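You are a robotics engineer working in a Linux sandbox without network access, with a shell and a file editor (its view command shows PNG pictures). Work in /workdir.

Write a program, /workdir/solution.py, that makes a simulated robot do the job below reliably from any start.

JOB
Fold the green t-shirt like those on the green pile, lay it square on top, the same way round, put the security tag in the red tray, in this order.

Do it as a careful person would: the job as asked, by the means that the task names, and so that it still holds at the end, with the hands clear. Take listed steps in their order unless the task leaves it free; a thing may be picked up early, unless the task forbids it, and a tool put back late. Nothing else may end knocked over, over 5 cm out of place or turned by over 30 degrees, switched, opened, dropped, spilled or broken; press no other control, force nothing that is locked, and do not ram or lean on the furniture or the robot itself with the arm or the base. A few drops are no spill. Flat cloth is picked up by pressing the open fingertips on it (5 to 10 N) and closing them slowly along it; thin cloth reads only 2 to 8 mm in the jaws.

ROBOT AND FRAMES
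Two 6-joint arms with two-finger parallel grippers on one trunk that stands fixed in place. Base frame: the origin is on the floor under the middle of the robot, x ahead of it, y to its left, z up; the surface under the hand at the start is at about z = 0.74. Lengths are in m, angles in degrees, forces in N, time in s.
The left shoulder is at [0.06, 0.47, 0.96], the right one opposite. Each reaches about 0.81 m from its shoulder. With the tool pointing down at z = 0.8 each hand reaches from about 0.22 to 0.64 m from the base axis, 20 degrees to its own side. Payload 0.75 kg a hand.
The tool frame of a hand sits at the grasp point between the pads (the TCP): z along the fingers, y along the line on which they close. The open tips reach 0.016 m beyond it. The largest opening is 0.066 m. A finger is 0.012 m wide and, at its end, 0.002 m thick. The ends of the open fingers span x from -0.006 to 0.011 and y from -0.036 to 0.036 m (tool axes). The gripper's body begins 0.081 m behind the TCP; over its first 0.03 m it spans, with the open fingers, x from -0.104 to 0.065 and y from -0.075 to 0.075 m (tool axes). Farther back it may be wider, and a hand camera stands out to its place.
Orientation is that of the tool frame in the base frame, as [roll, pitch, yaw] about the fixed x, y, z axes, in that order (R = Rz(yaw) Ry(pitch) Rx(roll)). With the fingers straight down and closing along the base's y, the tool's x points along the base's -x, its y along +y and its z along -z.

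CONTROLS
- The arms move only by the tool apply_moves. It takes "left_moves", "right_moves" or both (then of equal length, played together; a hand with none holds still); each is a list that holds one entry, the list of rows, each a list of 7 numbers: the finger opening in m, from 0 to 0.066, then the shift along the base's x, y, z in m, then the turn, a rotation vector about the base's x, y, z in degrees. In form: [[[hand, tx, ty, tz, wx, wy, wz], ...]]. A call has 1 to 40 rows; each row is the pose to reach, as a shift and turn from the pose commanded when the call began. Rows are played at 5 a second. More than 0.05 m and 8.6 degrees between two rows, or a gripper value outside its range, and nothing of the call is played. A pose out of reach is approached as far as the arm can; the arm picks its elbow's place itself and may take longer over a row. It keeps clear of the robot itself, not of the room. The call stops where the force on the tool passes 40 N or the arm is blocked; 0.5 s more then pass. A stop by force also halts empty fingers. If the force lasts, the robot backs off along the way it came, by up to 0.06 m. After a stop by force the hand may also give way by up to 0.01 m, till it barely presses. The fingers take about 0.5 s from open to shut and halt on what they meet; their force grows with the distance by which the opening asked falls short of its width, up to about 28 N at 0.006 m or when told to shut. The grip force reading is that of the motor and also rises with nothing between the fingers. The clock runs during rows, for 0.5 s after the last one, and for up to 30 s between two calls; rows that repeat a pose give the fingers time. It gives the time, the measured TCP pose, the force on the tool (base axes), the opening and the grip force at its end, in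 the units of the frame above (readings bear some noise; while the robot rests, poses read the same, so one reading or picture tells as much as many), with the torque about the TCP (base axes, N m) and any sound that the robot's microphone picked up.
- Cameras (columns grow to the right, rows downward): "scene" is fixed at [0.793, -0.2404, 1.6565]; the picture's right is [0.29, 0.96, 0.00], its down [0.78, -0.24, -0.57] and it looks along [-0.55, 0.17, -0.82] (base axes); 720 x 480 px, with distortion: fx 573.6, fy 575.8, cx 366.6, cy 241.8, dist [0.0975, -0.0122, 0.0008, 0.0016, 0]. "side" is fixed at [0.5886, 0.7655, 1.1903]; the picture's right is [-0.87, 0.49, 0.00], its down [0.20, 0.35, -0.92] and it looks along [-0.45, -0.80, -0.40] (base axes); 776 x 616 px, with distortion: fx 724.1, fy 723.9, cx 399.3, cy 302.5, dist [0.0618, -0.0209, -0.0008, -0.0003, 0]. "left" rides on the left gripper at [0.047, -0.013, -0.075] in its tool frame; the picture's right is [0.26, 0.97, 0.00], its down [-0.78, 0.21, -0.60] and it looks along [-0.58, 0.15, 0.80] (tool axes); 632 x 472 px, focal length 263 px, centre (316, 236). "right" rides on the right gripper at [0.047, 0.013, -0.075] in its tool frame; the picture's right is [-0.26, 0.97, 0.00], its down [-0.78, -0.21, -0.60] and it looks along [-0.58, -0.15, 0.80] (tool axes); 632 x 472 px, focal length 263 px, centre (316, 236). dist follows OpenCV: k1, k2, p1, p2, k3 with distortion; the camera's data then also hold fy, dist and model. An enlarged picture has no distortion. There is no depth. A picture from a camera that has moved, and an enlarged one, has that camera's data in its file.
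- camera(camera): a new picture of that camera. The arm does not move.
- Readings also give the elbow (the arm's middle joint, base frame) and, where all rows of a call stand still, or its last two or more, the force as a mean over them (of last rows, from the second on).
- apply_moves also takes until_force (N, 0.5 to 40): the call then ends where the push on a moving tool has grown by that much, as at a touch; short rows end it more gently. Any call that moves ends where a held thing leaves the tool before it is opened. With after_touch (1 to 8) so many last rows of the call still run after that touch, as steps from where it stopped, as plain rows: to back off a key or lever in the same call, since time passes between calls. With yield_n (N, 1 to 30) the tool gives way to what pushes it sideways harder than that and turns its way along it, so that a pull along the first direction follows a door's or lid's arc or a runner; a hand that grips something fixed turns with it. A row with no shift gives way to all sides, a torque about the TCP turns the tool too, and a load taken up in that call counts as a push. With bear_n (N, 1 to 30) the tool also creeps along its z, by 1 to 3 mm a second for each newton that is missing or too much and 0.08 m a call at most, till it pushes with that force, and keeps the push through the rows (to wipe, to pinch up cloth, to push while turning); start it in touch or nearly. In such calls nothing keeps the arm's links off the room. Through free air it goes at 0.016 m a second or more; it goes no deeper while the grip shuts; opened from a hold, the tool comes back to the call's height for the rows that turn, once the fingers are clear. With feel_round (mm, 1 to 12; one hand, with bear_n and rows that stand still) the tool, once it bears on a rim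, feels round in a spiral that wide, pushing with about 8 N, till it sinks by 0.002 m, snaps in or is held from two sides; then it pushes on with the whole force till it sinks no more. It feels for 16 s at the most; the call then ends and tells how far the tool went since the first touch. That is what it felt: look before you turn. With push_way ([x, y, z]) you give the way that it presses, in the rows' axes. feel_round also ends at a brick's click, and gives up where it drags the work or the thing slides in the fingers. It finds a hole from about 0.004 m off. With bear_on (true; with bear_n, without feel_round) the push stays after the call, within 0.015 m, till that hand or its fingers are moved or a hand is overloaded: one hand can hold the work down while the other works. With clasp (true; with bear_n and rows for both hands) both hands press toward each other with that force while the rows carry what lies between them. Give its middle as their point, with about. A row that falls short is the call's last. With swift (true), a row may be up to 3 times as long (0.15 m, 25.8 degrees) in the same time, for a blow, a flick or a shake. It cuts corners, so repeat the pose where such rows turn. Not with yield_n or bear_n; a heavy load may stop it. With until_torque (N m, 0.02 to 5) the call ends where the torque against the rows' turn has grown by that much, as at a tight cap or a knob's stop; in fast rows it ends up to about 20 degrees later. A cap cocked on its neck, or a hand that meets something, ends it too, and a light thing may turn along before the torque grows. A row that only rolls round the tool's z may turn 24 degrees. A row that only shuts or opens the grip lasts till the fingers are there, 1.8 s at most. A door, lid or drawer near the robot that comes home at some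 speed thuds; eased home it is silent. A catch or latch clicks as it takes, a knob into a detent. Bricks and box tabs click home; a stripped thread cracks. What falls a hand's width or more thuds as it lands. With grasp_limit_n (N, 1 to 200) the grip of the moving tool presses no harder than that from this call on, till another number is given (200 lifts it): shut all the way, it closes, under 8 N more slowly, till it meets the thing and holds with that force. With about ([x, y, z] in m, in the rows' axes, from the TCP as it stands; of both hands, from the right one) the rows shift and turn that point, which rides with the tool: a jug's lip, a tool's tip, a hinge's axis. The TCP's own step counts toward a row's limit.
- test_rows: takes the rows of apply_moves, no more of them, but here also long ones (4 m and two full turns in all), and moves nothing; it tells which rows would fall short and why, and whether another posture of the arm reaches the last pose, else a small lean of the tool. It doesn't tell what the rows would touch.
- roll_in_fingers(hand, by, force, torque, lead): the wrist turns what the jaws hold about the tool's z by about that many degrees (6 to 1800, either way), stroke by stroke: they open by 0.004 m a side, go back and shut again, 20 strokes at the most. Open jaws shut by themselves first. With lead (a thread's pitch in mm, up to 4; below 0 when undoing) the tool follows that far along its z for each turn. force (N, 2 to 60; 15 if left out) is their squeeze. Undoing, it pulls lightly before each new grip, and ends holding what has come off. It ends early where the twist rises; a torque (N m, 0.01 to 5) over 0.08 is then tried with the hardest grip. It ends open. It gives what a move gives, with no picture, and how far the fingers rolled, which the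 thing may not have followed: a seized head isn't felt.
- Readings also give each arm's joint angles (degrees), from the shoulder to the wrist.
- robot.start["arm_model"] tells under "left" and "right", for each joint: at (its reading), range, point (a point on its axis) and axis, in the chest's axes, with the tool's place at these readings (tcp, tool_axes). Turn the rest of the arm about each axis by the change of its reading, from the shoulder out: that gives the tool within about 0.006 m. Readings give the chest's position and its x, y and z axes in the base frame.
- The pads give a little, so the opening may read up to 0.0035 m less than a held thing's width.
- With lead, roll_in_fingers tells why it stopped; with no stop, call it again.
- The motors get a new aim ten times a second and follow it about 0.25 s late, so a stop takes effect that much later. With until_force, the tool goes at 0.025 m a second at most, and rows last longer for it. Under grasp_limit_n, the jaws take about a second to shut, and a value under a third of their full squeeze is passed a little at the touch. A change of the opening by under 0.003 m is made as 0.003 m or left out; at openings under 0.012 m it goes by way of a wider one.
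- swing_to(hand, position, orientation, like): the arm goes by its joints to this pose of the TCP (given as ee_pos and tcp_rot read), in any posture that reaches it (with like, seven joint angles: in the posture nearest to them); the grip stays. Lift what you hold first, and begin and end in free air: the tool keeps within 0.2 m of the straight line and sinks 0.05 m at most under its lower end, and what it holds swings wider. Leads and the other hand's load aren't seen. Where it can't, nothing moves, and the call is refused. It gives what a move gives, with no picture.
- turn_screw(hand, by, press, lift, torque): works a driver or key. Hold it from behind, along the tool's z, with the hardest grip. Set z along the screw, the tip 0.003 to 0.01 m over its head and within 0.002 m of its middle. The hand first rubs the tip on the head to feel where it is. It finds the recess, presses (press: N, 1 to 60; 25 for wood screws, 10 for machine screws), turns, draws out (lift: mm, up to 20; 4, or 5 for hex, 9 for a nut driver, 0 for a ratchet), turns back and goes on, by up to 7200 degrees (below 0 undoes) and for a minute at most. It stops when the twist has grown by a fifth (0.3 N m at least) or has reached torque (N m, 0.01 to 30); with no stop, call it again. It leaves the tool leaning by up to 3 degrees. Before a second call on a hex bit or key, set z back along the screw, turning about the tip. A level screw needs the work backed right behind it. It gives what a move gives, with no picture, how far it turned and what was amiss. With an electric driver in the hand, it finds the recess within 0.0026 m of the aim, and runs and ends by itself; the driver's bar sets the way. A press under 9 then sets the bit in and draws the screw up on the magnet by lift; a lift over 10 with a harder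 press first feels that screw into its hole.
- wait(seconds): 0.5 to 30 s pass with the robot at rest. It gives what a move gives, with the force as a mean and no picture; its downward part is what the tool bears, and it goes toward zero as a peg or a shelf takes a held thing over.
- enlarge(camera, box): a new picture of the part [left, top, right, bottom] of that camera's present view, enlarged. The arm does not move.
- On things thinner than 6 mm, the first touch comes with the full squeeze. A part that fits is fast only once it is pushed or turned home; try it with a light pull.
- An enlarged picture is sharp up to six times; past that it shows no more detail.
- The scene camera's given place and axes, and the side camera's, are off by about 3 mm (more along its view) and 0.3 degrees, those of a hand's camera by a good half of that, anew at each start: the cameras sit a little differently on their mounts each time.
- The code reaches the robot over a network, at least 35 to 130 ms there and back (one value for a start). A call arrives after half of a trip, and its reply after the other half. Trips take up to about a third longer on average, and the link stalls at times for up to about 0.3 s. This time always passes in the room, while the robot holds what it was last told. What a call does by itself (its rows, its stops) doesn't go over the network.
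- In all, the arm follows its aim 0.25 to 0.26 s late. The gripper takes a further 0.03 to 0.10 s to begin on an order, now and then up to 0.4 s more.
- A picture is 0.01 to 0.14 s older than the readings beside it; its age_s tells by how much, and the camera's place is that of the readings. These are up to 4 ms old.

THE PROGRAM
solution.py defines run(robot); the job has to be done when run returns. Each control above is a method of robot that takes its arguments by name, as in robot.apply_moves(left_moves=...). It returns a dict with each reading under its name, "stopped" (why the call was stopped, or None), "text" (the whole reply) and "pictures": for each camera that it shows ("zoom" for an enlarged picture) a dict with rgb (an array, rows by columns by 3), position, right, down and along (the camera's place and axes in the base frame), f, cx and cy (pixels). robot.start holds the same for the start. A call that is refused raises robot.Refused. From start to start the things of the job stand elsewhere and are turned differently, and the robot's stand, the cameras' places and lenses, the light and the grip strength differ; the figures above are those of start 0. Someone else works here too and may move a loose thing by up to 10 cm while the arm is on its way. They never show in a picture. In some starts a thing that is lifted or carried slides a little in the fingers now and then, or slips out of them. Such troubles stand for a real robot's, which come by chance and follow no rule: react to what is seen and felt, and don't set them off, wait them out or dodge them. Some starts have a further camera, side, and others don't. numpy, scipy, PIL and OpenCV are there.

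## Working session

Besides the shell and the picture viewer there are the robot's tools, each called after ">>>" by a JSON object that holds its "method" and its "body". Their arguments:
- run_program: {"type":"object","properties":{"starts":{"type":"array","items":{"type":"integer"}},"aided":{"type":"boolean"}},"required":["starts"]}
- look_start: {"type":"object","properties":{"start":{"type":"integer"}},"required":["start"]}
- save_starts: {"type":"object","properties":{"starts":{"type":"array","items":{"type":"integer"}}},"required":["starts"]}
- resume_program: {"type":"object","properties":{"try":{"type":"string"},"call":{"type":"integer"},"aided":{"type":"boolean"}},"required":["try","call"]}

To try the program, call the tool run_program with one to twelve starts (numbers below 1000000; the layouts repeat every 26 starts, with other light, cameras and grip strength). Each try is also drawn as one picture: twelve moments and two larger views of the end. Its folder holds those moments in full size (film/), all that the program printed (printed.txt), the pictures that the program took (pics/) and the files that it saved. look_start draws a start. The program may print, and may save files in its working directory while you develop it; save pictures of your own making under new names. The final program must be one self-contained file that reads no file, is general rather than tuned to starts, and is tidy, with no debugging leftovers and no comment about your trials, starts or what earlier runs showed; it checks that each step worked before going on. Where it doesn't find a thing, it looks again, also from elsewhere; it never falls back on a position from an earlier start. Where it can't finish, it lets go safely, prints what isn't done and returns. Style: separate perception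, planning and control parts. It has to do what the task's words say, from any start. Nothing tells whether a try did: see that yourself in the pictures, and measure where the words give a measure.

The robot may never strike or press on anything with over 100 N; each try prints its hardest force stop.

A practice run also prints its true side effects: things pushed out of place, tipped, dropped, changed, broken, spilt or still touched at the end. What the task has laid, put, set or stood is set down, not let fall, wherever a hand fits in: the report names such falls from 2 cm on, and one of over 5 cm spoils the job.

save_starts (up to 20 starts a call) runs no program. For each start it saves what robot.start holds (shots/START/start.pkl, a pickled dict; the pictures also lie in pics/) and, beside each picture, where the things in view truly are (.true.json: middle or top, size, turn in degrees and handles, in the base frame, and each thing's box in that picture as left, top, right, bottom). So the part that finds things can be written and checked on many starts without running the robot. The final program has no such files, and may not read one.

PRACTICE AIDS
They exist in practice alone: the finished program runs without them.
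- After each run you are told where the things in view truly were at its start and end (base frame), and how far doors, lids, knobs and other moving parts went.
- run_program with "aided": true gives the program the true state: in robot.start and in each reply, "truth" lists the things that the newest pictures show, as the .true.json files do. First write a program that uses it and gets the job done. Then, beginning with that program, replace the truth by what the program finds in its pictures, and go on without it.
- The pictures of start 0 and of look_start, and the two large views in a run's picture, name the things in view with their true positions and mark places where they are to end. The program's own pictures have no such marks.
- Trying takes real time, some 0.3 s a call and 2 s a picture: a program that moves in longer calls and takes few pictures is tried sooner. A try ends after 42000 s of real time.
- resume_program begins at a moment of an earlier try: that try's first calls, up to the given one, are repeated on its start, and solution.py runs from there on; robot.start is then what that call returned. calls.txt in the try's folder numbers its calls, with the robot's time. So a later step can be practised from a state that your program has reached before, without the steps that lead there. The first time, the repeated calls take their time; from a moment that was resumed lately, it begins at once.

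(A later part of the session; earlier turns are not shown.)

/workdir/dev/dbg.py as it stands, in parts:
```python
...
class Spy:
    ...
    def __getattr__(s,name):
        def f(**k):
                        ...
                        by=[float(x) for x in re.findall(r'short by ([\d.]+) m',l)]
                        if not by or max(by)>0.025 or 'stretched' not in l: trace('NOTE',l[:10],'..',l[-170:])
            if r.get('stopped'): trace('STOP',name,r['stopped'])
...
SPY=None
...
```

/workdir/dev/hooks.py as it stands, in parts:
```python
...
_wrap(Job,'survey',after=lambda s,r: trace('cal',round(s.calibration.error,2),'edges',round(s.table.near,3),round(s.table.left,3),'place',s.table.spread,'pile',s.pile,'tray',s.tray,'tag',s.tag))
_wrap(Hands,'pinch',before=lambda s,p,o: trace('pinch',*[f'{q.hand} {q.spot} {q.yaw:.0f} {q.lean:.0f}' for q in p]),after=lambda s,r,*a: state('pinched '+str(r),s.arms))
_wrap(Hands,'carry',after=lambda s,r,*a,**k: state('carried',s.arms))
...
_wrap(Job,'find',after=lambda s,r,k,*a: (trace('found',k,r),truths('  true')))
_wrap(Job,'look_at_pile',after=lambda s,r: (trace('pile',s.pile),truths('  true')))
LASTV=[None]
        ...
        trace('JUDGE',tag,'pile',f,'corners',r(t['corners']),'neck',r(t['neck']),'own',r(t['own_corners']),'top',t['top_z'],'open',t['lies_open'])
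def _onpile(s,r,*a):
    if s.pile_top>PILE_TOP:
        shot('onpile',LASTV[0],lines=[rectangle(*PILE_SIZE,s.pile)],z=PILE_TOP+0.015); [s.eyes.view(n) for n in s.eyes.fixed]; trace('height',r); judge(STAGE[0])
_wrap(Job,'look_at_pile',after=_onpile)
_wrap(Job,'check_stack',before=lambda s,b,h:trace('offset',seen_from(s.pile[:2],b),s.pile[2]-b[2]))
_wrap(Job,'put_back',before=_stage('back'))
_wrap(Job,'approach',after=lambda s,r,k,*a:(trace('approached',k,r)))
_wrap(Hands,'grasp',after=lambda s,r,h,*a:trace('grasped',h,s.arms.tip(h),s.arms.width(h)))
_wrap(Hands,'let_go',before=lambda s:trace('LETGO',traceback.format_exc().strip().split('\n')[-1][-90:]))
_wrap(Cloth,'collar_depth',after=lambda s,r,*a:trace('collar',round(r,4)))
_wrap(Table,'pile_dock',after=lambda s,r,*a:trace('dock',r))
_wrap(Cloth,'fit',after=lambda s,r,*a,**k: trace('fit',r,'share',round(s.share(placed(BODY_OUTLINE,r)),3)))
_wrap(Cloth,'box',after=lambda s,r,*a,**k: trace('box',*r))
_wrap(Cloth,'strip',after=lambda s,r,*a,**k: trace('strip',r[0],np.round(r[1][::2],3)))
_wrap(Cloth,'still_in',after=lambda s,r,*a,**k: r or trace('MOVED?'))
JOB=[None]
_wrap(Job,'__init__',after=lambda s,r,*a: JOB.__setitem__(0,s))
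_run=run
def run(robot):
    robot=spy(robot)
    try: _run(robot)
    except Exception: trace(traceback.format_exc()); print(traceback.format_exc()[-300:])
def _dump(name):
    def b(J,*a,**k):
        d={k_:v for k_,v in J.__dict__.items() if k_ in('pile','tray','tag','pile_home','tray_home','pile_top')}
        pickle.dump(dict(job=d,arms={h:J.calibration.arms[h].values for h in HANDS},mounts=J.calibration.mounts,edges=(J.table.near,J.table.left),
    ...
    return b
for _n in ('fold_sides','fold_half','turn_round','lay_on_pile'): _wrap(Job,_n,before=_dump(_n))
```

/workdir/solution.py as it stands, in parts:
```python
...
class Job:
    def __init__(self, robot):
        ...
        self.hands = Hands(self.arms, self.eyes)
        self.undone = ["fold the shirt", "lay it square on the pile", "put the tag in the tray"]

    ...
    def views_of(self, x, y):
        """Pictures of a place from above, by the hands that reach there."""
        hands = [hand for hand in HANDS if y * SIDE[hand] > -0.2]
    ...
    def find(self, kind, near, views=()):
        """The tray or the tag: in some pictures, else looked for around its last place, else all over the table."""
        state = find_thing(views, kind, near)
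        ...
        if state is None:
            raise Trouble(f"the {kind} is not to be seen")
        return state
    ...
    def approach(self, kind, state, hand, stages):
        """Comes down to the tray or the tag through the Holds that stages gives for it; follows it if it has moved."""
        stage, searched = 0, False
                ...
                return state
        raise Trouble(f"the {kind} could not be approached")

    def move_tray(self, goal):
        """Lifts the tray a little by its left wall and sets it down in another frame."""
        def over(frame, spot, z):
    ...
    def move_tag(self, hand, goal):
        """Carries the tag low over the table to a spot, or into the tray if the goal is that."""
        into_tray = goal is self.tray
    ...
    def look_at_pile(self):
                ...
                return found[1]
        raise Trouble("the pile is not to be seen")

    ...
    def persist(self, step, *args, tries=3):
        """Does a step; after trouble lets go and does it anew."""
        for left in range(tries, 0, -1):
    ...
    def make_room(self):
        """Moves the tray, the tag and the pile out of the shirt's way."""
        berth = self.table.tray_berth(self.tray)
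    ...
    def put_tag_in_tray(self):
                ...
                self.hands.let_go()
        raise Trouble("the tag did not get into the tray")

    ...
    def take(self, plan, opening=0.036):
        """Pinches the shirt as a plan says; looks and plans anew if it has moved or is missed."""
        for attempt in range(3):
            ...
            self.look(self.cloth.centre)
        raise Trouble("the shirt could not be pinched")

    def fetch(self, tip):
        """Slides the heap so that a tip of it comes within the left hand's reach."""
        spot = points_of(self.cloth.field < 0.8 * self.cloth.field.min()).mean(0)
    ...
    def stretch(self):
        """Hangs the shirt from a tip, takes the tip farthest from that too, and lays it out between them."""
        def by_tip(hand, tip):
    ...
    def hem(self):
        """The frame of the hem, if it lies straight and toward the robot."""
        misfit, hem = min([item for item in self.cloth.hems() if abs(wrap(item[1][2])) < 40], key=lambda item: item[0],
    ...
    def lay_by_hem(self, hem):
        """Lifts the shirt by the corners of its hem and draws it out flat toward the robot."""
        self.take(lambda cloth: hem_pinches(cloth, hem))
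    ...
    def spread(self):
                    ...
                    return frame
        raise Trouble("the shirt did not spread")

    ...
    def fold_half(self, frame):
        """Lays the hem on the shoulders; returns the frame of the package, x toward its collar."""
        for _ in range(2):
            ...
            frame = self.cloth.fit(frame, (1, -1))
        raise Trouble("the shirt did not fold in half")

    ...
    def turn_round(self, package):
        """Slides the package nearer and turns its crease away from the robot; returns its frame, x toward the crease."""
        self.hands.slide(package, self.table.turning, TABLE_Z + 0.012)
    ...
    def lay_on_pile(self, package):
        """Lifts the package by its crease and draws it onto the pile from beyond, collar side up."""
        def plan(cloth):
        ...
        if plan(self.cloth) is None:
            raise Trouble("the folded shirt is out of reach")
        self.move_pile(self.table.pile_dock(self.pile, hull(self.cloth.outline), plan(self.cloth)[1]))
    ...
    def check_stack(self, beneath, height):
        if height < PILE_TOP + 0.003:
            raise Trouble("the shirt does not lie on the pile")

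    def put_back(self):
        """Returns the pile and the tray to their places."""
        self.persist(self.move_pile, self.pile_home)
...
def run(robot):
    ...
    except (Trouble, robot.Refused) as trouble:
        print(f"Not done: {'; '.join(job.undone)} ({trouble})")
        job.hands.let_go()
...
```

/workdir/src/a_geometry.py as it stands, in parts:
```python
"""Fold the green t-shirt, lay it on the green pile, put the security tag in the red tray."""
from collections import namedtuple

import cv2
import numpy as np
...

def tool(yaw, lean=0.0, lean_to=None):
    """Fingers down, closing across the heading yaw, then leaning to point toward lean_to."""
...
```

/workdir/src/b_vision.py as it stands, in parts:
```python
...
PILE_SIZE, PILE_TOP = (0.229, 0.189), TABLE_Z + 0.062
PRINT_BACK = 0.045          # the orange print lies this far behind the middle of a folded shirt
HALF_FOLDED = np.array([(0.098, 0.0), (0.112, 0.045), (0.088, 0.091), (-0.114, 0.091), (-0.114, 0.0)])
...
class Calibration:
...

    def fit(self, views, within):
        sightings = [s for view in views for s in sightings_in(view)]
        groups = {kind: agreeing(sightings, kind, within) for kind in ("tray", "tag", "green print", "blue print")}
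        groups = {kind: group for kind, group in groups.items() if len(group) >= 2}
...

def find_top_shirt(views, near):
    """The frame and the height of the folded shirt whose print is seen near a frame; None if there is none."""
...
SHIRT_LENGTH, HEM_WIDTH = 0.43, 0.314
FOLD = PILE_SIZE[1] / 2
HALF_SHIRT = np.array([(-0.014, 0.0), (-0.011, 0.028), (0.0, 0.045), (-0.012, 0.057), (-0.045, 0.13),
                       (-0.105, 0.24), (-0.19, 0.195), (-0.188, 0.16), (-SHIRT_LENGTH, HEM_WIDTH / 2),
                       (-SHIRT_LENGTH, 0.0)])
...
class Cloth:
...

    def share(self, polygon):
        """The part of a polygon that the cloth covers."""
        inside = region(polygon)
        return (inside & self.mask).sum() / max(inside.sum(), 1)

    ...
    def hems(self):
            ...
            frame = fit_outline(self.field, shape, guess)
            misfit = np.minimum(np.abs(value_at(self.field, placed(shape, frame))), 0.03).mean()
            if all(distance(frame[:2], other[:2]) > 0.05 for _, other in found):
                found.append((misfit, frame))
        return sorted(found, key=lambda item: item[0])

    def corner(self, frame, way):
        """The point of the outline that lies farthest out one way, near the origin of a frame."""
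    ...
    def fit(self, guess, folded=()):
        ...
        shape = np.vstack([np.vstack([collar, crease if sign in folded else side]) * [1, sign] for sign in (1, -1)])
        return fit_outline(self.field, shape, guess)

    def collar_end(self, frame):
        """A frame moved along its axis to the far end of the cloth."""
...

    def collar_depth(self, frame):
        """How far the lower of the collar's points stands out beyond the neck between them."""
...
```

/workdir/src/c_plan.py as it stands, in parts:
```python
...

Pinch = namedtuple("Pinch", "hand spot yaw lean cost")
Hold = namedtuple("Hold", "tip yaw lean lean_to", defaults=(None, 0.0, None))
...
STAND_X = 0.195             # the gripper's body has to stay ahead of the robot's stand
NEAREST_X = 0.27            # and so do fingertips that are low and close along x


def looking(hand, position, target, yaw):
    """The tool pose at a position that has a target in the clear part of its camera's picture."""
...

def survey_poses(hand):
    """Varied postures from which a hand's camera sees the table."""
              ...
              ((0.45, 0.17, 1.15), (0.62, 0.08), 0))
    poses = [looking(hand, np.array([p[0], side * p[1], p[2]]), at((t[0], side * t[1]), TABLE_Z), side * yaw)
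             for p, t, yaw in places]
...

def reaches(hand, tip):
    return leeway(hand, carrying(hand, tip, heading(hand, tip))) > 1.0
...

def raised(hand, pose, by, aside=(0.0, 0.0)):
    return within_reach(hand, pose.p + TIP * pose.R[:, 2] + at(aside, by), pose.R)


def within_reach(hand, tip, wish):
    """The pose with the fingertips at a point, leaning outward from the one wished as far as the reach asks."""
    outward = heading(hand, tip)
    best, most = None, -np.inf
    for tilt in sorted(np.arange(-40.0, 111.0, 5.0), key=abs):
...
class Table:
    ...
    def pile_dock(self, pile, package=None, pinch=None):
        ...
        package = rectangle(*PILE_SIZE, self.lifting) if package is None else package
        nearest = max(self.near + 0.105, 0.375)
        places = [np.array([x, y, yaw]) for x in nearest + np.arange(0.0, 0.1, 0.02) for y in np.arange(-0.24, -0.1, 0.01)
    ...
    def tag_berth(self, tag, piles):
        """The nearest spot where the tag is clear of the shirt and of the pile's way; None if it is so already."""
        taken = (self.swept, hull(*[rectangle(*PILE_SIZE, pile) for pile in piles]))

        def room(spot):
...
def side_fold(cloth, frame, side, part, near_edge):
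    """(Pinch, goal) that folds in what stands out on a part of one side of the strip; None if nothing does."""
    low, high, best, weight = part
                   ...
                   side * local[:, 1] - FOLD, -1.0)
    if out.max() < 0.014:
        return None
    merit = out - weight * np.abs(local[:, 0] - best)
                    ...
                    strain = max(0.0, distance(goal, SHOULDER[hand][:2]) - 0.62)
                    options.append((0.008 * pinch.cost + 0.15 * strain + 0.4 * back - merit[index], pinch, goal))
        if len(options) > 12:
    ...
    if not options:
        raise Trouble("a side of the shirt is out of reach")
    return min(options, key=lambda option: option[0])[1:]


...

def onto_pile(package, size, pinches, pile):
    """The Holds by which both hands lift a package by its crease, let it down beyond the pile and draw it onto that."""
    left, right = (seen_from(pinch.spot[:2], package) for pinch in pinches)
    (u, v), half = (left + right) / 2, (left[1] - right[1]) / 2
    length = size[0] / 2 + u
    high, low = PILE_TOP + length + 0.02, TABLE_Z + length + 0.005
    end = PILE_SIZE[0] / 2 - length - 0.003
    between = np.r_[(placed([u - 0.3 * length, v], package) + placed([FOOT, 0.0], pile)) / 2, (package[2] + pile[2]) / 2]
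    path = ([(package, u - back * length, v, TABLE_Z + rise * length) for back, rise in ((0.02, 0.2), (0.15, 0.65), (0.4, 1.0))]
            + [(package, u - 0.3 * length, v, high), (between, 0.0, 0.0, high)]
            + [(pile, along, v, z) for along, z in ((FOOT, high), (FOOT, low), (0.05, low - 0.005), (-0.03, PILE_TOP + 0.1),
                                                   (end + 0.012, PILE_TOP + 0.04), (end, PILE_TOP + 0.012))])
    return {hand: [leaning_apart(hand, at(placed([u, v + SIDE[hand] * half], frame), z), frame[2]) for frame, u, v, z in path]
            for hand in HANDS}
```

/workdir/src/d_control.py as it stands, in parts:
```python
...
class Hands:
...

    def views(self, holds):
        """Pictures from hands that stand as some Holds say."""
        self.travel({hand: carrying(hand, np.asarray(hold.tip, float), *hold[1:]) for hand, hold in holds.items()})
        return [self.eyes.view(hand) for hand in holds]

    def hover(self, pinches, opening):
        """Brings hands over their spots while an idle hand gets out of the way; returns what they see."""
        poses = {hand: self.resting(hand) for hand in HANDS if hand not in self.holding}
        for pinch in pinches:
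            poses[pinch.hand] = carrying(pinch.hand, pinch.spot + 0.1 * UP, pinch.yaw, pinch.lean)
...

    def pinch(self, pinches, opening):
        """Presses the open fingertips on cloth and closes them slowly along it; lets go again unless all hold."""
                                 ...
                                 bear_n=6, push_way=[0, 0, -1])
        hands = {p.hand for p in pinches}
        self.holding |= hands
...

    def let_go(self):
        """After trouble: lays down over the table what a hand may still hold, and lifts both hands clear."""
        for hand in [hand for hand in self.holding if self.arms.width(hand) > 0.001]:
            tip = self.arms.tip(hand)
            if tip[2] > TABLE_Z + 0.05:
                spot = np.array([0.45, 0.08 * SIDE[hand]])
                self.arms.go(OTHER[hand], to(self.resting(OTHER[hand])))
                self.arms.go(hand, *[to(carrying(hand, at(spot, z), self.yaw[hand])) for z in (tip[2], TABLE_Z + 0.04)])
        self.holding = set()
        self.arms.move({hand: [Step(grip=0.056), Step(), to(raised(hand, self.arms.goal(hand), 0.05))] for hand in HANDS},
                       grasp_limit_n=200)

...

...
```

View /workdir/view/a.png

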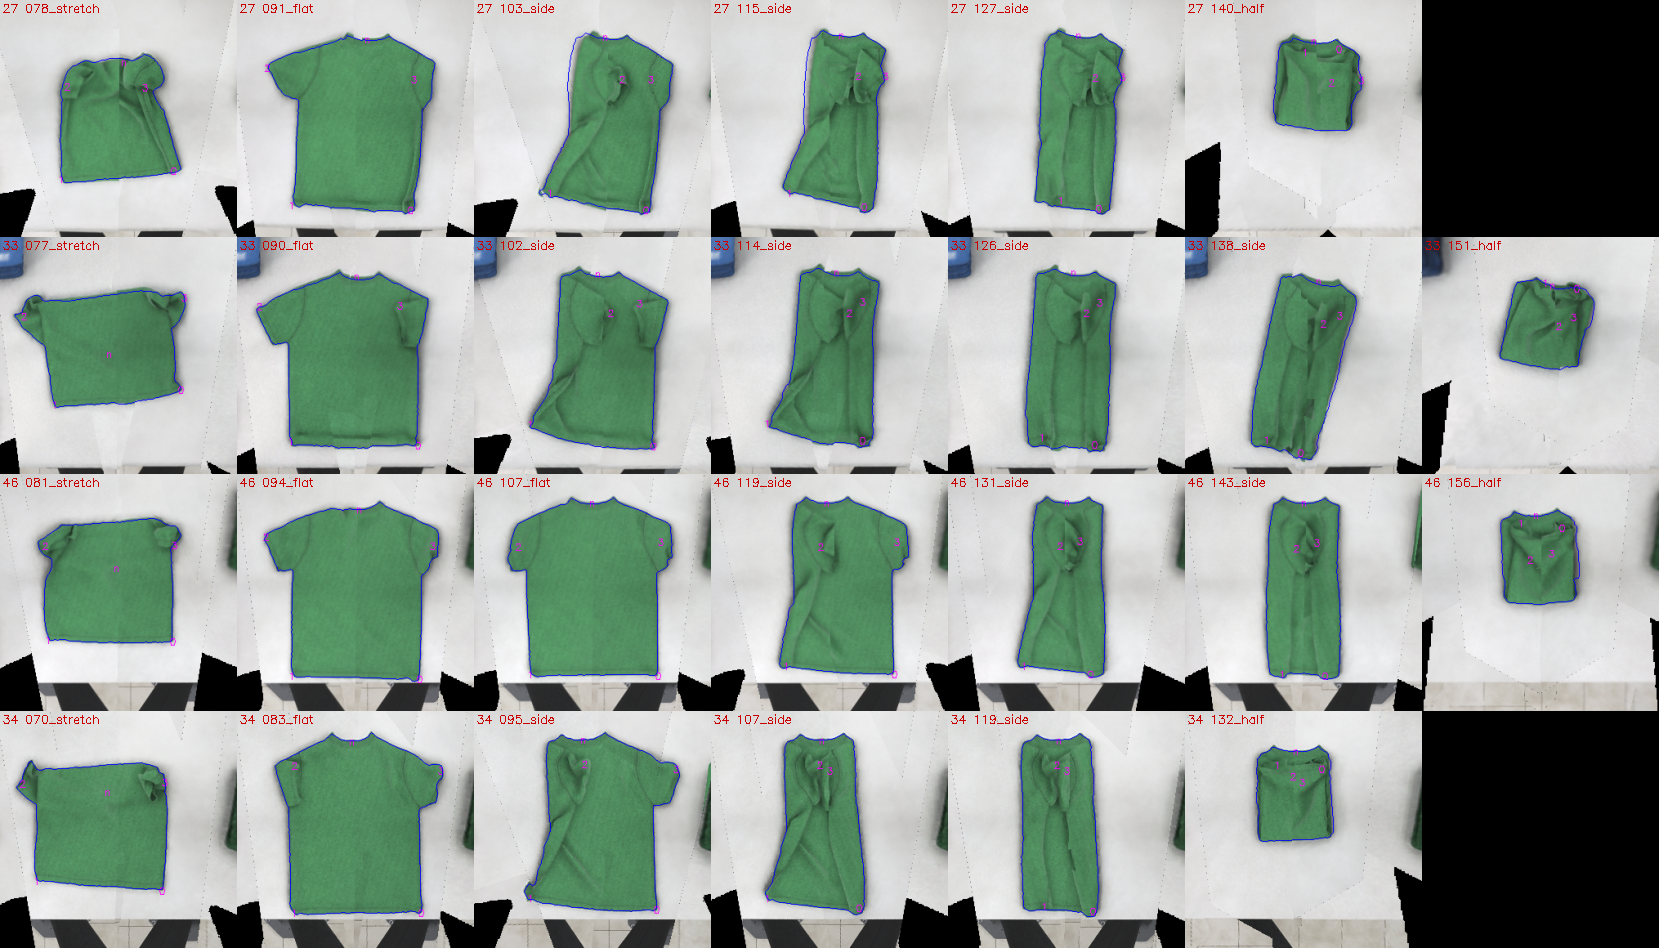

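```bash
cd /workdir && for s in 46 27 34 26 48; do echo "-- $s"; awk '/== drape/,/JUDGE/' runs/020_start$s/trace.txt | grep -v -E "true|own|seen|slid|pile \[" | cut -c1-210 | tail -9; done
```

```text
-- 46
[186 323s 1642r] box [  0.389   0.149 -36.   ] [0.231 0.182]
[186 323s 1642r] box [  0.389   0.149 -36.   ] [0.231 0.182]
[186 323s 1642r] dock [ 0.401 -0.18  10.   ]
[196 340s 1661r] box [  0.389   0.149 -36.   ] [0.231 0.182]
[199 344s 1664r] pinch left [0.516 0.143 0.74 ] -126 20 right [0.422 0.041 0.74 ] 54 20
[201 353s 1767r] pinched True l[0.516 0.144 0.75 ] w4.2/11 Fz8.9 r[0.423 0.046 0.75 ] w7.0/21 Fz9.1 
[201 353s 1767r] box [  0.389   0.149 -36.   ] [0.231 0.182]
[203 364s 1868r] carried l[ 0.293 -0.128  0.821] w3.5/8 Fz2.9 r[ 0.314 -0.264  0.82 ] w6.6/19 Fz5.5 
[212 370s 1899r] height 0.8322665199023074
-- 27
[160 275s 1385r] box [  0.385   0.141 -33.   ] [0.22  0.199]
[160 275s 1385r] box [  0.385   0.141 -33.   ] [0.22  0.199]
[160 275s 1385r] dock [ 0.375 -0.2   10.   ]
[170 294s 1406r] box [  0.385   0.141 -33.   ] [0.22  0.199]
[173 297s 1409r] pinch left [0.5   0.149 0.74 ] -123 20 right [0.422 0.022 0.74 ] 57 20
[175 306s 1530r] pinched True l[0.501 0.149 0.751] w6.2/13 Fz9.2 r[0.422 0.028 0.753] w8.7/16 Fz9.5 
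[175 306s 1530r] box [  0.385   0.141 -33.   ] [0.22  0.199]
[177 317s 1671r] carried l[ 0.28  -0.145  0.824] w4.8/24 Fz5.6 r[ 0.303 -0.294  0.82 ] w7.3/13 Fz7.4 
[186 323s 1698r] height 0.8304530390422876
-- 34
[162 275s 1381r] box [  0.389   0.15  -37.   ] [0.23 0.18]
[162 275s 1381r] box [  0.389   0.15  -37.   ] [0.23 0.18]
[162 275s 1381r] dock [ 0.401 -0.18  10.   ]
[172 292s 1399r] box [  0.389   0.15  -37.   ] [0.23 0.18]
[175 295s 1402r] pinch left [0.511 0.141 0.74 ] -127 25 right [0.432 0.035 0.74 ] 53 25
[177 304s 1513r] pinched True l[0.51  0.139 0.753] w7.6/13 Fz9.9 r[0.433 0.039 0.754] w6.8/15 Fz8.6 
[177 304s 1513r] box [  0.389   0.15  -37.   ] [0.23 0.18]
[179 316s 1660r] carried l[ 0.301 -0.128  0.822] w6.0/9 Fz9.4 r[ 0.31  -0.261  0.819] w6.4/14 Fz6.0 
[188 322s 1691r] height 0.8274819640922542
-- 26
[166 288s 1478r] box [  0.388   0.144 -31.   ] [0.216 0.187]
[166 288s 1478r] box [  0.388   0.144 -31.   ] [0.216 0.187]
[166 288s 1478r] dock [ 0.375 -0.21  13.   ]
[174 306s 1500r] box [  0.388   0.144 -31.   ] [0.216 0.187]
[177 311s 1503r] pinch left [0.506 0.156 0.74 ] -121 20 right [0.43  0.038 0.74 ] 59 20
[179 316s 1554r] pinched True l[0.503 0.156 0.75 ] w7.1/22 Fz8.4 r[0.43  0.043 0.753] w7.4/18 Fz8.8 
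[179 316s 1554r] box [  0.388   0.144 -31.   ] [0.216 0.187]
[181 327s 1707r] carried l[ 0.291 -0.152  0.822] w6.8/22 Fz2.9 r[ 0.312 -0.295  0.819] w6.8/16 Fz8.4 
[188 335s 1747r] height 0.8272124271609658
-- 48
[155 261s 1323r] STOP apply_moves stopped in row 5 (right hand): the held thing left the tool; the commanded pose is now the measured one
[156 263s 1342r] pinched False l[0.498 0.154 0.839] w43.7/0 Fz-4.7 r[0.416 0.053 0.837] w44.5/0 Fz-4.1 
[157 265s 1344r] NOTE ched as far as the arm can: row 8 (row 8: the arm is stretched; short by 0.011 m and 2.0 degrees) | left joints allow a turn about the tool's z of: [100.0, -250.0] | right joints allow a t
[162 267s 1348r] box [  0.375   0.156 -33.   ] [0.22  0.178]
[165 270s 1350r] pinch left [0.493 0.16  0.74 ] -123 25 right [0.412 0.051 0.74 ] 57 25
[167 279s 1473r] pinched True l[0.495 0.159 0.75 ] w7.4/15 Fz7.9 r[0.41  0.056 0.752] w8.1/14 Fz9.5 
[167 279s 1473r] box [  0.375   0.156 -33.   ] [0.22  0.178]
[169 290s 1613r] carried l[ 0.279 -0.154  0.82 ] w7.2/15 Fz4.4 r[ 0.303 -0.289  0.82 ] w7.2/13 Fz6.0 
[176 298s 1646r] height 0.8315661635744842
```

```bash
cd /workdir && cat > /tmp/a.py <<'E'
exec(open('/workdir/tools/lib.py').read())
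import re
S={}
for f in glob.glob('/workdir/runs/*/pics/000_scene.json')+glob.glob('/workdir/shots/*/pics/000_scene.json'):
    j=json.load(open(f)); st=int(re.search(r'(?:start|shots/)(\d+)',f).group(1)); S[st]=(np.round(j['position'],2).tolist(),round(j['f']))
print(' '.join(f'{k}:{v[0]}{v[1]}' for k,v in sorted(S.items())).replace(', ',','))
H={}
for f in sorted(glob.glob('/workdir/runs/*/trace.txt')):
    st=int(f.split('start')[1].split('/')[0])%26
    for l in open(f):
        m=re.search(r'edges ([\d.]+) ([\d.]+) .* pile \[([^\]]*)\] tray \[([^\]]*)\] tag \[([^\]]*)\]',l)
        if m: H[st]=[round(float(m[1]),3),round(float(m[2]),3)]+[[round(float(x),3) for x in m[i].split()] for i in (3,4,5)]
H[3]=[0.234,0.55,[0.504,-0.589,14],[0.357,0.107,-20.8],[0.329,-0.407,0]]
pickle.dump(H,open('/workdir/tools/layouts.pkl','wb'))
print(' | '.join(f'{k} n{v[0]:.2f} ({v[2][0]:.2f},{v[2][1]:.2f},{v[2][2]:.0f}) t({v[4][0]:.2f},{v[4][1]:.2f})' for k,v in sorted(H.items())))
ims=[];lab=[]
for s in (26,27,33,34,42,46):
    f=[x for x in sorted(glob.glob(f'/workdir/runs/020_start{s}/pics/*_scene.png'))][2]; ims.append(cv2.imread(f)); lab.append(f.split('start')[1])
save(ims,lab,3,520)
E
python3 /tmp/a.py
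```

```text
0:[0.79,-0.24,1.66]574 1:[0.82,-0.04,1.6]632 2:[0.66,-0.65,1.48]573 3:[-0.32,-0.39,1.43]632 4:[0.82,0.38,1.5]482 5:[0.79,-0.45,1.4]632 6:[0.8,-0.54,1.55]583 7:[0.82,-0.47,1.33]632 8:[0.79,-0.58,1.53]482 9:[0.45,0.57,1.37]514 10:[-0.27,0.48,1.43]632 11:[-0.16,0.53,1.32]580 12:[0.79,-0.22,1.59]560 13:[0.4,0.41,1.58]440 14:[0.74,-0.47,1.5]523 15:[0.84,-0.34,1.62]506 16:[0.69,0.43,1.63]471 17:[0.87,0.37,1.32]601 18:[0.63,-0.35,1.6]603 19:[0.63,-0.3,1.59]568 20:[0.83,-0.17,1.54]617 21:[0.67,0.4,1.55]553 22:[0.56,0.52,1.56]424 23:[0.65,-0.6,1.49]518 24:[0.81,-0.45,1.51]609 25:[0.67,0.41,1.54]504 26:[0.8,-0.23,1.66]571 27:[-0.12,0.6,1.41]550 29:[0.78,0.21,1.47]612 31:[0.74,0.44,1.37]533 33:[0.7,0.43,1.5]485 34:[0.4,-0.66,1.57]404 35:[0.64,-0.83,1.89]632 37:[0.87,-0.05,1.5]632 38:[0.83,-0.18,1.59]588 39:[0.81,0.34,1.43]482 41:[0.56,0.67,1.38]495 42:[0.77,0.45,1.57]552 43:[0.86,-0.32,1.51]579 46:[0.2,0.83,1.34]513 47:[0.75,0.49,1.42]587 48:[0.82,-0.38,1.66]601 49:[-0.27,-0.4,1.48]632 52:[0.71,0.37,1.61]510
0 n0.23 (0.51,-0.40,13) t(0.30,-0.45) | 1 n0.23 (0.60,-0.30,-26) t(0.36,-0.26) | 2 n0.28 (0.57,-0.53,-16) t(0.33,-0.43) | 3 n0.23 (0.50,-0.59,14) t(0.33,-0.41) | 5 n0.24 (0.56,-0.52,-12) t(0.30,-0.31) | 7 n0.23 (0.49,-0.47,14) t(0.28,-0.29) | 8 n0.28 (0.54,-0.17,-9) t(0.48,-0.38) | 9 n0.24 (0.57,-0.50,-19) t(0.33,-0.51) | 10 n0.23 (0.49,-0.31,18) t(0.30,-0.20) | 11 n0.27 (0.62,-0.37,17) t(0.33,-0.28) | 12 n0.32 (0.55,-0.34,18) t(0.45,-0.17) | 13 n0.23 (0.58,-0.43,-11) t(0.27,-0.41) | 14 n0.24 (0.55,-0.50,11) t(0.35,-0.38) | 15 n0.32 (0.59,-0.58,-22) t(0.50,-0.38) | 16 n0.23 (0.42,-0.18,-11) t(0.35,-0.38) | 17 n0.27 (0.59,-0.64,15) t(0.33,-0.40) | 18 n0.23 (0.39,-0.45,7) t(0.31,-0.28) | 19 n0.23 (0.57,-0.38,-18) t(0.28,-0.28) | 20 n0.28 (0.64,-0.20,-9) t(0.41,-0.15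) | 21 n0.24 (0.57,-0.39,-25) t(0.35,-0.25) | 22 n0.23 (0.58,-0.39,-5) t(0.40,-0.48) | 23 n0.24 (0.54,-0.50,-8) t(0.30,-0.43) | 24 n0.23 (0.45,-0.37,32) t(0.26,-0.43) | 25 n0.23 (0.52,-0.43,-30) t(0.32,-0.34)
```

View /workdir/view/a.png

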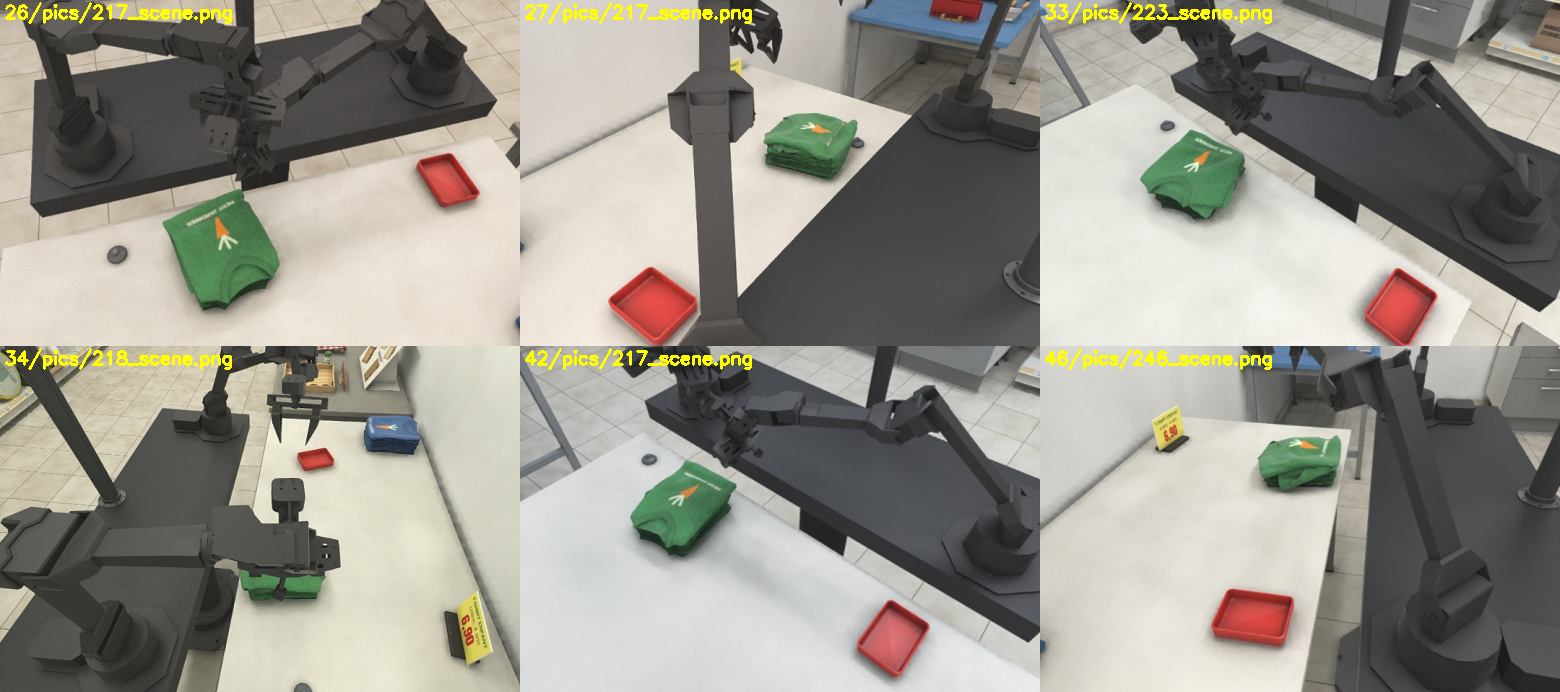

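```bash
cd /workdir && for s in 43 49; do echo "-- $s"; awk '/== side/,0' runs/020_start$s/trace.txt | grep -v -E "own|File|\^" | cut -c1-260 | head -9; done; echo -- 46; awk '/== back/,0' runs/020_start46/trace.txt | grep -E "slide|NOTE|STOP|LETGO" | cut -c1-230 | head -8; echo -- 38; grep -E "==|fit|pinch " runs/020_start38/trace.txt | cut -c1-140 | sed -n 5,16p; grep -h NOTE runs/020_*/trace.txt | cut -d']' -f2- | sed 's/[0-9.]\+/N/g' | cut -c1-200 | sort | uniq -c | sort -rn | head -5
```

```text
-- 43
[96 157s 800r] == side
[98 162s 802r] pinch left [0.599 0.205 0.74 ] 1 5
[100 165s 821r] pinched True l[0.6   0.2   0.746] w3.4/23 Fz9.7 r[ 0.332 -0.396  1.067] w66.0/0 Fz2.6 
[101 168s 850r] carried l[ 0.607 -0.031  0.756] w3.4/23 Fz9.8 r[ 0.332 -0.397  1.067] w66.0/0 Fz2.8 
[102 171s 882r] NOTE ue: [0.16, -0.23, 0.02] | right_width: 0.066 | right_gripper_force: 0.0 | right_joint angles: [15.6, -13.9, 0.0, 100.5, 0.1, 94.2, 11.6] | right_elbow: [0.0462, -0.4741, 1.266] | left joints allow a turn about the tool's z of: [220.0, -130
[102 171s 882r] LETGO <run_path>.Trouble: a hand fell short of its pose
[103 173s 896r] == back
[103 173s 896r] == tray
[105 176s 901r] approached tray [0.378 0.324 0.055]
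-- 49
[100 153s 662r] == side
[102 158s 665r] pinch left [0.593 0.203 0.74 ] -1 5
[104 162s 684r] pinched True l[0.593 0.202 0.745] w2.6/22 Fz8.8 r[ 0.331 -0.398  1.066] w65.6/0 Fz3.2 
[105 165s 710r] carried l[ 0.591 -0.05   0.753] w2.6/22 Fz8.8 r[ 0.331 -0.398  1.066] w65.6/0 Fz2.9 
[106 166s 721r] NOTE , 0.03] | right_width: 0.0656 | right_gripper_force: 0.0 | right_joint angles: [16.2, -14.2, 0.0, 101.4, -2.3, 93.8, 14.0] | right_elbow: [0.0451, -0.4739, 1.2649] | left joints allow a turn about the tool's z of: [220.0, -130.0] | chest p
[106 166s 721r] LETGO <run_path>.Trouble: a hand fell short of its pose
[107 168s 732r] == back
[107 168s 732r] == tray
[109 171s 739r] approached tray [ 0.338  0.32  -0.071]
-- 46
[212 370s 1899r] slide [ 0.426 -0.205 -4.   ] [ 0.649 -0.198] 0.8220000000000001 -5.4
[217 385s 1951r] NOTE d as far as the arm can: row 15 (row 15: the arm is stretched; short by 0.005 m and 1.0 degrees) | left joints allow a turn about the tool's z of: [120.0, -220.0] | right joints allow a turn about the tool's 
[224 387s 1956r] slide [  0.617  -0.172 -23.   ] [ 0.644 -0.208] 0.8220000000000001 15.120000000000001
[232 404s 1992r] NOTE ched as far as the arm can: row 5 (row 5: the arm is stretched; short by 0.005 m and 4.0 degrees) | left joints allow a turn about the tool's z of: [70.0, -280.0] | right joints allow a turn about the tool's 
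[236 404s 1995r] slide [  0.619  -0.203 -40.   ] [ 0.648 -0.195] 0.8220000000000001 33.480000000000004
[241 418s 2039r] NOTE d as far as the arm can: row 16 (row 16: the arm is stretched; short by 0.019 m and 4.0 degrees) | left joints allow a turn about the tool's z of: [110.0, -230.0] | right joints allow a turn about the tool's 
[248 420s 2044r] LETGO <run_path>.Trouble: the pile did not slide into place
[249 423s 2045r] slide [  0.628  -0.2   -36.   ] [ 0.648 -0.196] 0.8220000000000001 29.160000000000004
-- 38
[68 109s 549r] == flat
[71 112s 552r] pinch left [0.437 0.203 0.74 ] -98 5 right [ 0.405 -0.072  0.74 ] 82 5
[81 135s 725r] fit [0.698 0.016 0.106] share 0.895
[81 135s 726r] == flat
[84 139s 728r] pinch left [0.322 0.152 0.74 ] -90 5 right [ 0.32  -0.124  0.74 ] 90 5
[96 157s 822r] pinch left [0.32  0.156 0.74 ] -90 5 right [ 0.318 -0.118  0.74 ] 90 5
[106 181s 973r] fit [ 0.643  0.01  -0.851] share 0.792
[106 181s 973r] == flat
[109 184s 976r] pinch left [0.306 0.152 0.74 ] -91 5 right [ 0.286 -0.118  0.74 ] 89 5
[121 204s 1081r] pinch left [0.32  0.162 0.74 ] -91 5 right [ 0.32  -0.112  0.74 ] 89 5
[131 232s 1281r] fit [0.532 0.016 1.263] share 0.502
[131 232s 1281r] == flat
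      6  NOTE d as far as the arm can: row N (row N: the arm is stretched; short by N m and N degrees) | left joints allow a turn about the tool's z of: [N, -N] | right joints allow a turn about the tool's z 
      5  NOTE ht_joint angles: [N, N, N, N, N, N, -N] | right_elbow: [N, -N, N] | left joints allow a turn about the tool's z of: [N, -N] | right joints allow a turn about the tool's z of: [N, -N] | chest pos
      5  NOTE ed as far as the arm can: row N (row N: the arm is stretched; short by N m and N degrees) | left joints allow a turn about the tool's z of: [N, -N] | right joints allow a turn about the tool's z
      5  NOTE ched as far as the arm can: row N (row N: the arm is stretched; short by N m and N degrees) | left joints allow a turn about the tool's z of: [N, -N] | right joints allow a turn about the tool's
      4  NOTE  as far as the arm can: row N (row N: the arm is stretched; short by N m and N degrees) | left joints allow a turn about the tool's z of: [N, -N] | right joints allow a turn about the tool's z o
```

```bash
cd /workdir && mkdir -p old/src020 && cp src/*.py old/src020/ && cat > /tmp/e.py <<'E'
exec(open('/workdir/tools/ed.py').read())
# ---------------- geometry
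sub(A,"from collections import namedtuple\n","from collections import namedtuple\nfrom itertools import product\n")
sub(A,"def tool(yaw,",'''def frame_in(frame, base):
    """A frame as it is seen from another."""
    return np.r_[seen_from(frame[:2], base), wrap(frame[2] - base[2])]


def frame_from(offset, base):
    """The frame that lies at an offset from another."""
    return np.r_[placed(offset[:2], base), wrap(base[2] + offset[2])]


def tool(yaw,''')
# ---------------- vision
sub(V,'''def find_top_shirt(views, near):''','''def overhang(views, pile):
    """How far green cloth stands out beyond the pile's far, left, near and right side."""
    patches = green_patches(views, PILE_TOP + 0.015)
    patch = min(patches, key=lambda patch: distance(points_of(patch).mean(0), pile[:2]))
    local = seen_from(outline_of(patch), pile)
    return np.r_[local.max(0), -local.min(0)] - np.tile(PILE_SIZE, 2) / 2


def find_top_shirt(views, near):''')
sub(V,'''    def share(self, polygon):
        """The part of a polygon that the cloth covers."""
        inside = region(polygon)
''','''    def share(self, polygon, near_edge):
        """The part of a polygon, as far as it lies on the table, that the cloth covers."""
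        inside = region(np.maximum(polygon, [near_edge + 0.005, -1.0]))
''')
sub(V,'''    def corner(self, frame, way):''','''    def handle(self):
        """The tip to hang the shirt from: that of its left sleeve if it lies open enough to tell, else the sharpest."""
        misfit, hem = self.hems()[0] if self.area > 0.1 else (1.0, None)
        if misfit > HEM_MISFIT:
            return self.tips()[0]
        return self.outline[np.argmax(seen_from(self.outline, hem) @ (0.5, -1.0 if self.printed else 1.0))]

    def corner(self, frame, way):''')
sub(V,"FOLD = PILE_SIZE[1] / 2\n","FOLD = PILE_SIZE[1] / 2\nHEM_MISFIT = 0.008\n")
sub(V,'''        return fit_outline(self.field, shape, guess)

    def collar_end''','''        frames = [fit_outline(self.field, shape, start) for start in (guess, self.collar_end(guess))]
        return min(frames, key=lambda frame: self.misfit(placed(shape, frame)))

    def misfit(self, points):
        return np.minimum(np.abs(value_at(self.field, points)), 0.03).mean()

    def collar_end''')
sub(V,'''            misfit = np.minimum(np.abs(value_at(self.field, placed(shape, frame))), 0.03).mean()
            if all(distance(frame[:2], other[:2]) > 0.05 for _, other in found):
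                found.append((misfit, frame))''','''            if all(distance(frame[:2], other[:2]) > 0.05 for _, other in found):
                found.append((self.misfit(placed(shape, frame)), frame))''')
sub(V,'''    def collar_depth(self''','''    def sleeve_reach(self, frame, side):
        """How far the sleeve on one side stands out from the middle line."""
        local = seen_from(self.outline, frame)
        return (side * local[local[:, 0] > -0.22, 1]).max()

    def collar_depth(self''')
# ---------------- planning
sub(P,'Pinch = namedtuple("Pinch", "hand spot yaw lean cost")','Pinch = namedtuple("Pinch", "hand spot yaw lean cost goal", defaults=(None,))')
cut(P,"def looking(","def survey_poses",'''def looking(position, target, yaw, inset=3.0):
    """The tool pose at a position that has a target some degrees inside the clear part of its camera's picture."""
    sight = np.asarray(target) - position
    lean = np.degrees(np.arctan2(np.hypot(sight[0], sight[1]), -sight[2]))
    return Pose(np.asarray(position, float), tool(yaw, lean, bearing(sight)) @ rot_y(inset))


def drawn_in(hand, point, radius):
    """A point, drawn toward a hand's shoulder until it lies within a radius of it."""
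    beyond = max(distance(point[:2], SHOULDER[hand][:2]) - radius, 0.0)
    return np.asarray(point, float) - at(beyond * direction(heading(hand, point)), 0.0)


def overhead_poses(pile):
    """Poses of the right hand whose camera looks down on the whole of the pile."""
    return [looking(drawn_in("right", at(placed([along, -0.04], pile), 1.13), 0.48), at(pile, PILE_TOP), pile[2] - 90.0, 7.0)
            for along in (-0.07, 0.05)]


''')
sub(P,"looking(hand, np.array([p[0]","looking(np.array([p[0]")
cut(P,"def raised(","def within_reach",'''def raised(hand, pose, by, aside=(0.0, 0.0)):
    """A pose that much higher, drawn toward the shoulder as far as the reach asks."""
    inward = -at(direction(heading(hand, pose.p)), 0.0)
    poses = [Pose(pose.p + at(aside, by) + back * inward, pose.R) for back in np.arange(0.0, by + 0.01, 0.005)]
    return max(poses, key=lambda pose: min(leeway(hand, pose), 2.0))


''')
sub(P,'''def reaches(hand, tip):''','''def shoving(frame, point, normal):
    """The right hand's pose, low at a point of a frame, that faces along a normal; None if it does not fit."""
    for lean in (15.0, 10.0, 5.0, 0.0):
        pose = tip_pose(at(placed(point, frame), TABLE_Z + 0.013), tool(frame[2] + normal, lean))
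        if leeway("right", pose) > 2.0 and (GRIPPER_BODY @ pose.R[0]).min() + pose.p[0] > STAND_X:
            return pose
    return None


def pile_push(pile, goal, tag):
    """The frame nearest to a goal that a push on a side takes the pile to, and the hand's poses; None if none helps.

    The pile follows the two fingertips as long as the force that its motion asks for passes between them."""
    def error(frame):
        return distance(frame[:2], goal[:2]) + abs(wrap(frame[2] - goal[2])) / 500.0

    options = []
    for normal, slant, length, turn in product((0, -90, 90), range(-30, 31, 10), np.geomspace(0.015, 0.17, 9), range(-30, 31, 5)):
        depth, width = np.array(PILE_SIZE if normal == 0 else PILE_SIZE[::-1]) / 2
        lever = -(depth * np.sin(np.radians(slant)) + PILE_GYRATION ** 2 * np.radians(turn) / length) / np.cos(np.radians(slant))
        frames = [frame_from(np.r_[part * length * direction(normal + slant + part * turn / 2), part * turn], pile)
                  for part in ((0.0, 0.33, 0.67, 1.0) if abs(lever) < width - 0.025 else ())]
        if frames and error(frames[-1]) < error(pile) - 0.008:
            points = [placed([out - depth, np.clip(lever, 0.05 - width, width - 0.05)], (0.0, 0.0, normal)) for out in (-0.03, -0.002)]
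            options.append((error(frames[-1]) + 0.1 * abs(lever), frames, points, normal))
    for _, frames, (outside, touch), normal in sorted(options, key=lambda option: option[0]):
        way = [(pile, outside)] + [(frame, touch) for frame in frames] + [(frames[-1], outside)]
        poses = [shoving(frame, point, normal) for frame, point in way]
        if (None not in poses and min(distance(pose.p[:2], tag[:2]) for pose in poses) > TAG_RADIUS + 0.045
                and gap(hull(rectangle(*PILE_SIZE, frames[1]), rectangle(*PILE_SIZE, frames[-1])), tag[None, :2]) > TAG_RADIUS):
            return frames[-1], poses
    return None


def reaches(hand, tip):''')
sub(P,"NEAREST_X = 0.27  ","PILE_GYRATION = 0.08        # the mean distance of the pile's friction from its middle\nNEAREST_X = 0.27  ")
s=open(P).read(); l="PILE_GYRATION = 0.08        # the mean distance of the pile's friction from its middle\n"; s=s.replace(l,''); i=s.index('\n',s.index('NEAREST_X = 0.27'))+1; open(P,'w').write(s[:i]+l+s[i:])
sub(P,"max(self.near + 0.105, 0.375)","max(self.near + 0.105, 0.412)")
sub(P,'''        taken = (self.swept, hull(*[rectangle(*PILE_SIZE, pile) for pile in piles]))
''','''        taken = (self.swept, hull(*[rectangle(PILE_SIZE[0] + 0.03, PILE_SIZE[1] + 0.03, pile) for pile in piles]))
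''')
sub(P,'"""(Pinch, goal) that folds in what stands out on a part of one side of the strip; None if nothing does."""','"""A list with the Pinch and goal that fold in what stands out on a part of one side; empty if nothing does."""')
sub(P,"    if out.max() < 0.014:\n        return None","    if out.max() < 0.014:\n        return []")
sub(P,"- merit[index], pinch, goal))","- merit[index], pinch._replace(goal=goal)))")
sub(P,"    return min(options, key=lambda option: option[0])[1:]\n",'''    return [min(options, key=lambda option: option[0])[1]]


def sleeve_tuck(frame, side, reach):
    """The same for the end of a sleeve that lay turned in, reached out only so far, and points outward after the fold."""
    end = min(2 * FOLD + HALF_SHIRT[:, 1].max() - 2 * reach, FOLD)
    if end < FOLD - 0.035:
        return []
    pinch = pinch_at("left" if side > 0 else "right", placed([-0.115, side * (end - 0.018)], frame), (frame[2],), 60.0)
    return [pinch._replace(goal=placed([-0.12, side * 0.025], frame))] if pinch else []
''')
cut(P,"def onto_pile(",None,'''def onto_pile(package, size, pinches, pile):
    """The Holds by which both hands lift a package by its crease, let it down beyond the pile and draw it onto that."""
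    left, right = (seen_from(pinch.spot[:2], package) for pinch in pinches)
    (u, v), (skew, half) = (left + right) / 2, (left - right) / 2
    length = size[0] / 2 + u
    high, low = PILE_TOP + length + 0.02, TABLE_Z + length + 0.005
    end = PILE_SIZE[0] / 2 - length - 0.003
    between = np.r_[(placed([u - 0.3 * length, v], package) + placed([FOOT, 0.0], pile)) / 2, (package[2] + pile[2]) / 2]
    # Each stage holds a frame, the place of the hands in it, and the angle by which the held end has been turned over.
    path = ([(package, u - back * length, v, TABLE_Z + rise * length, over)
             for back, rise, over in ((0.02, 0.2, 30), (0.15, 0.65, 70), (0.4, 1.0, 90))]
            + [(package, u - 0.3 * length, v, high, 90), (between, 0.0, 0.0, high, 90)]
            + [(pile, along, v + SIDEWAYS, z, over) for along, z, over in (
                (FOOT, high, 90), (FOOT, low, 90), (0.05, low - 0.005, 110), (-0.03, PILE_TOP + 0.1, 125),
                (end + 0.012, PILE_TOP + 0.04, 160), (end, PILE_TOP + 0.012, 180))])

    def hold(hand, frame, u, v, z, over):
        ahead, above = SIDE[hand] * skew * direction(over)
        return leaning_apart(hand, at(placed([u + ahead, v + SIDE[hand] * half], frame), z + above), frame[2])

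    return {hand: [hold(hand, *stage) for stage in path] for hand in HANDS}


def collar_offset(top, pile):
    """How far to the left of the pile's middle line the collar of its top shirt lies."""
    return seen_from(placed([PILE_SIZE[0] / 2, 0.0], top), pile)[1]


def collar_pull(top, pile):
    """The Pinch at a shoulder of the top shirt, with the goal that draws its collar onto the pile's middle line."""
    spot = np.array([0.055, -0.05 * np.sign(collar_offset(top, pile))])
    pinch = pinch_at("right", placed(spot, top), (pile[2], pile[2] + 90.0), 30.0, STACK_TOP - 0.012)
    return pinch and pinch._replace(goal=placed(spot * [1.0, 1.1] + [seen_from(top[:2], pile)[0], 0.0], pile))


SIDEWAYS = 0.0
''')
sub(V,"PRINT_BACK = 0.045 ","STACK_TOP = PILE_TOP + 0.032        # with the folded shirt on it\nPRINT_BACK = 0.045 ")
# ---------------- control
sub(C,'''        self.travel({hand: carrying(hand, np.asarray(hold.tip, float), *hold[1:]) for hand, hold in holds.items()})
        return [self.eyes.view(hand) for hand in holds]
''','''        return self.views_from({hand: carrying(hand, drawn_in(hand, hold.tip, 0.62), *hold[1:]) for hand, hold in holds.items()})

    def views_from(self, poses):
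        self.travel({**self.idle(), **poses})
        return [self.eyes.view(hand) for hand in poses]
''')
sub(C,'''    def views(self, holds):''','''    def idle(self):
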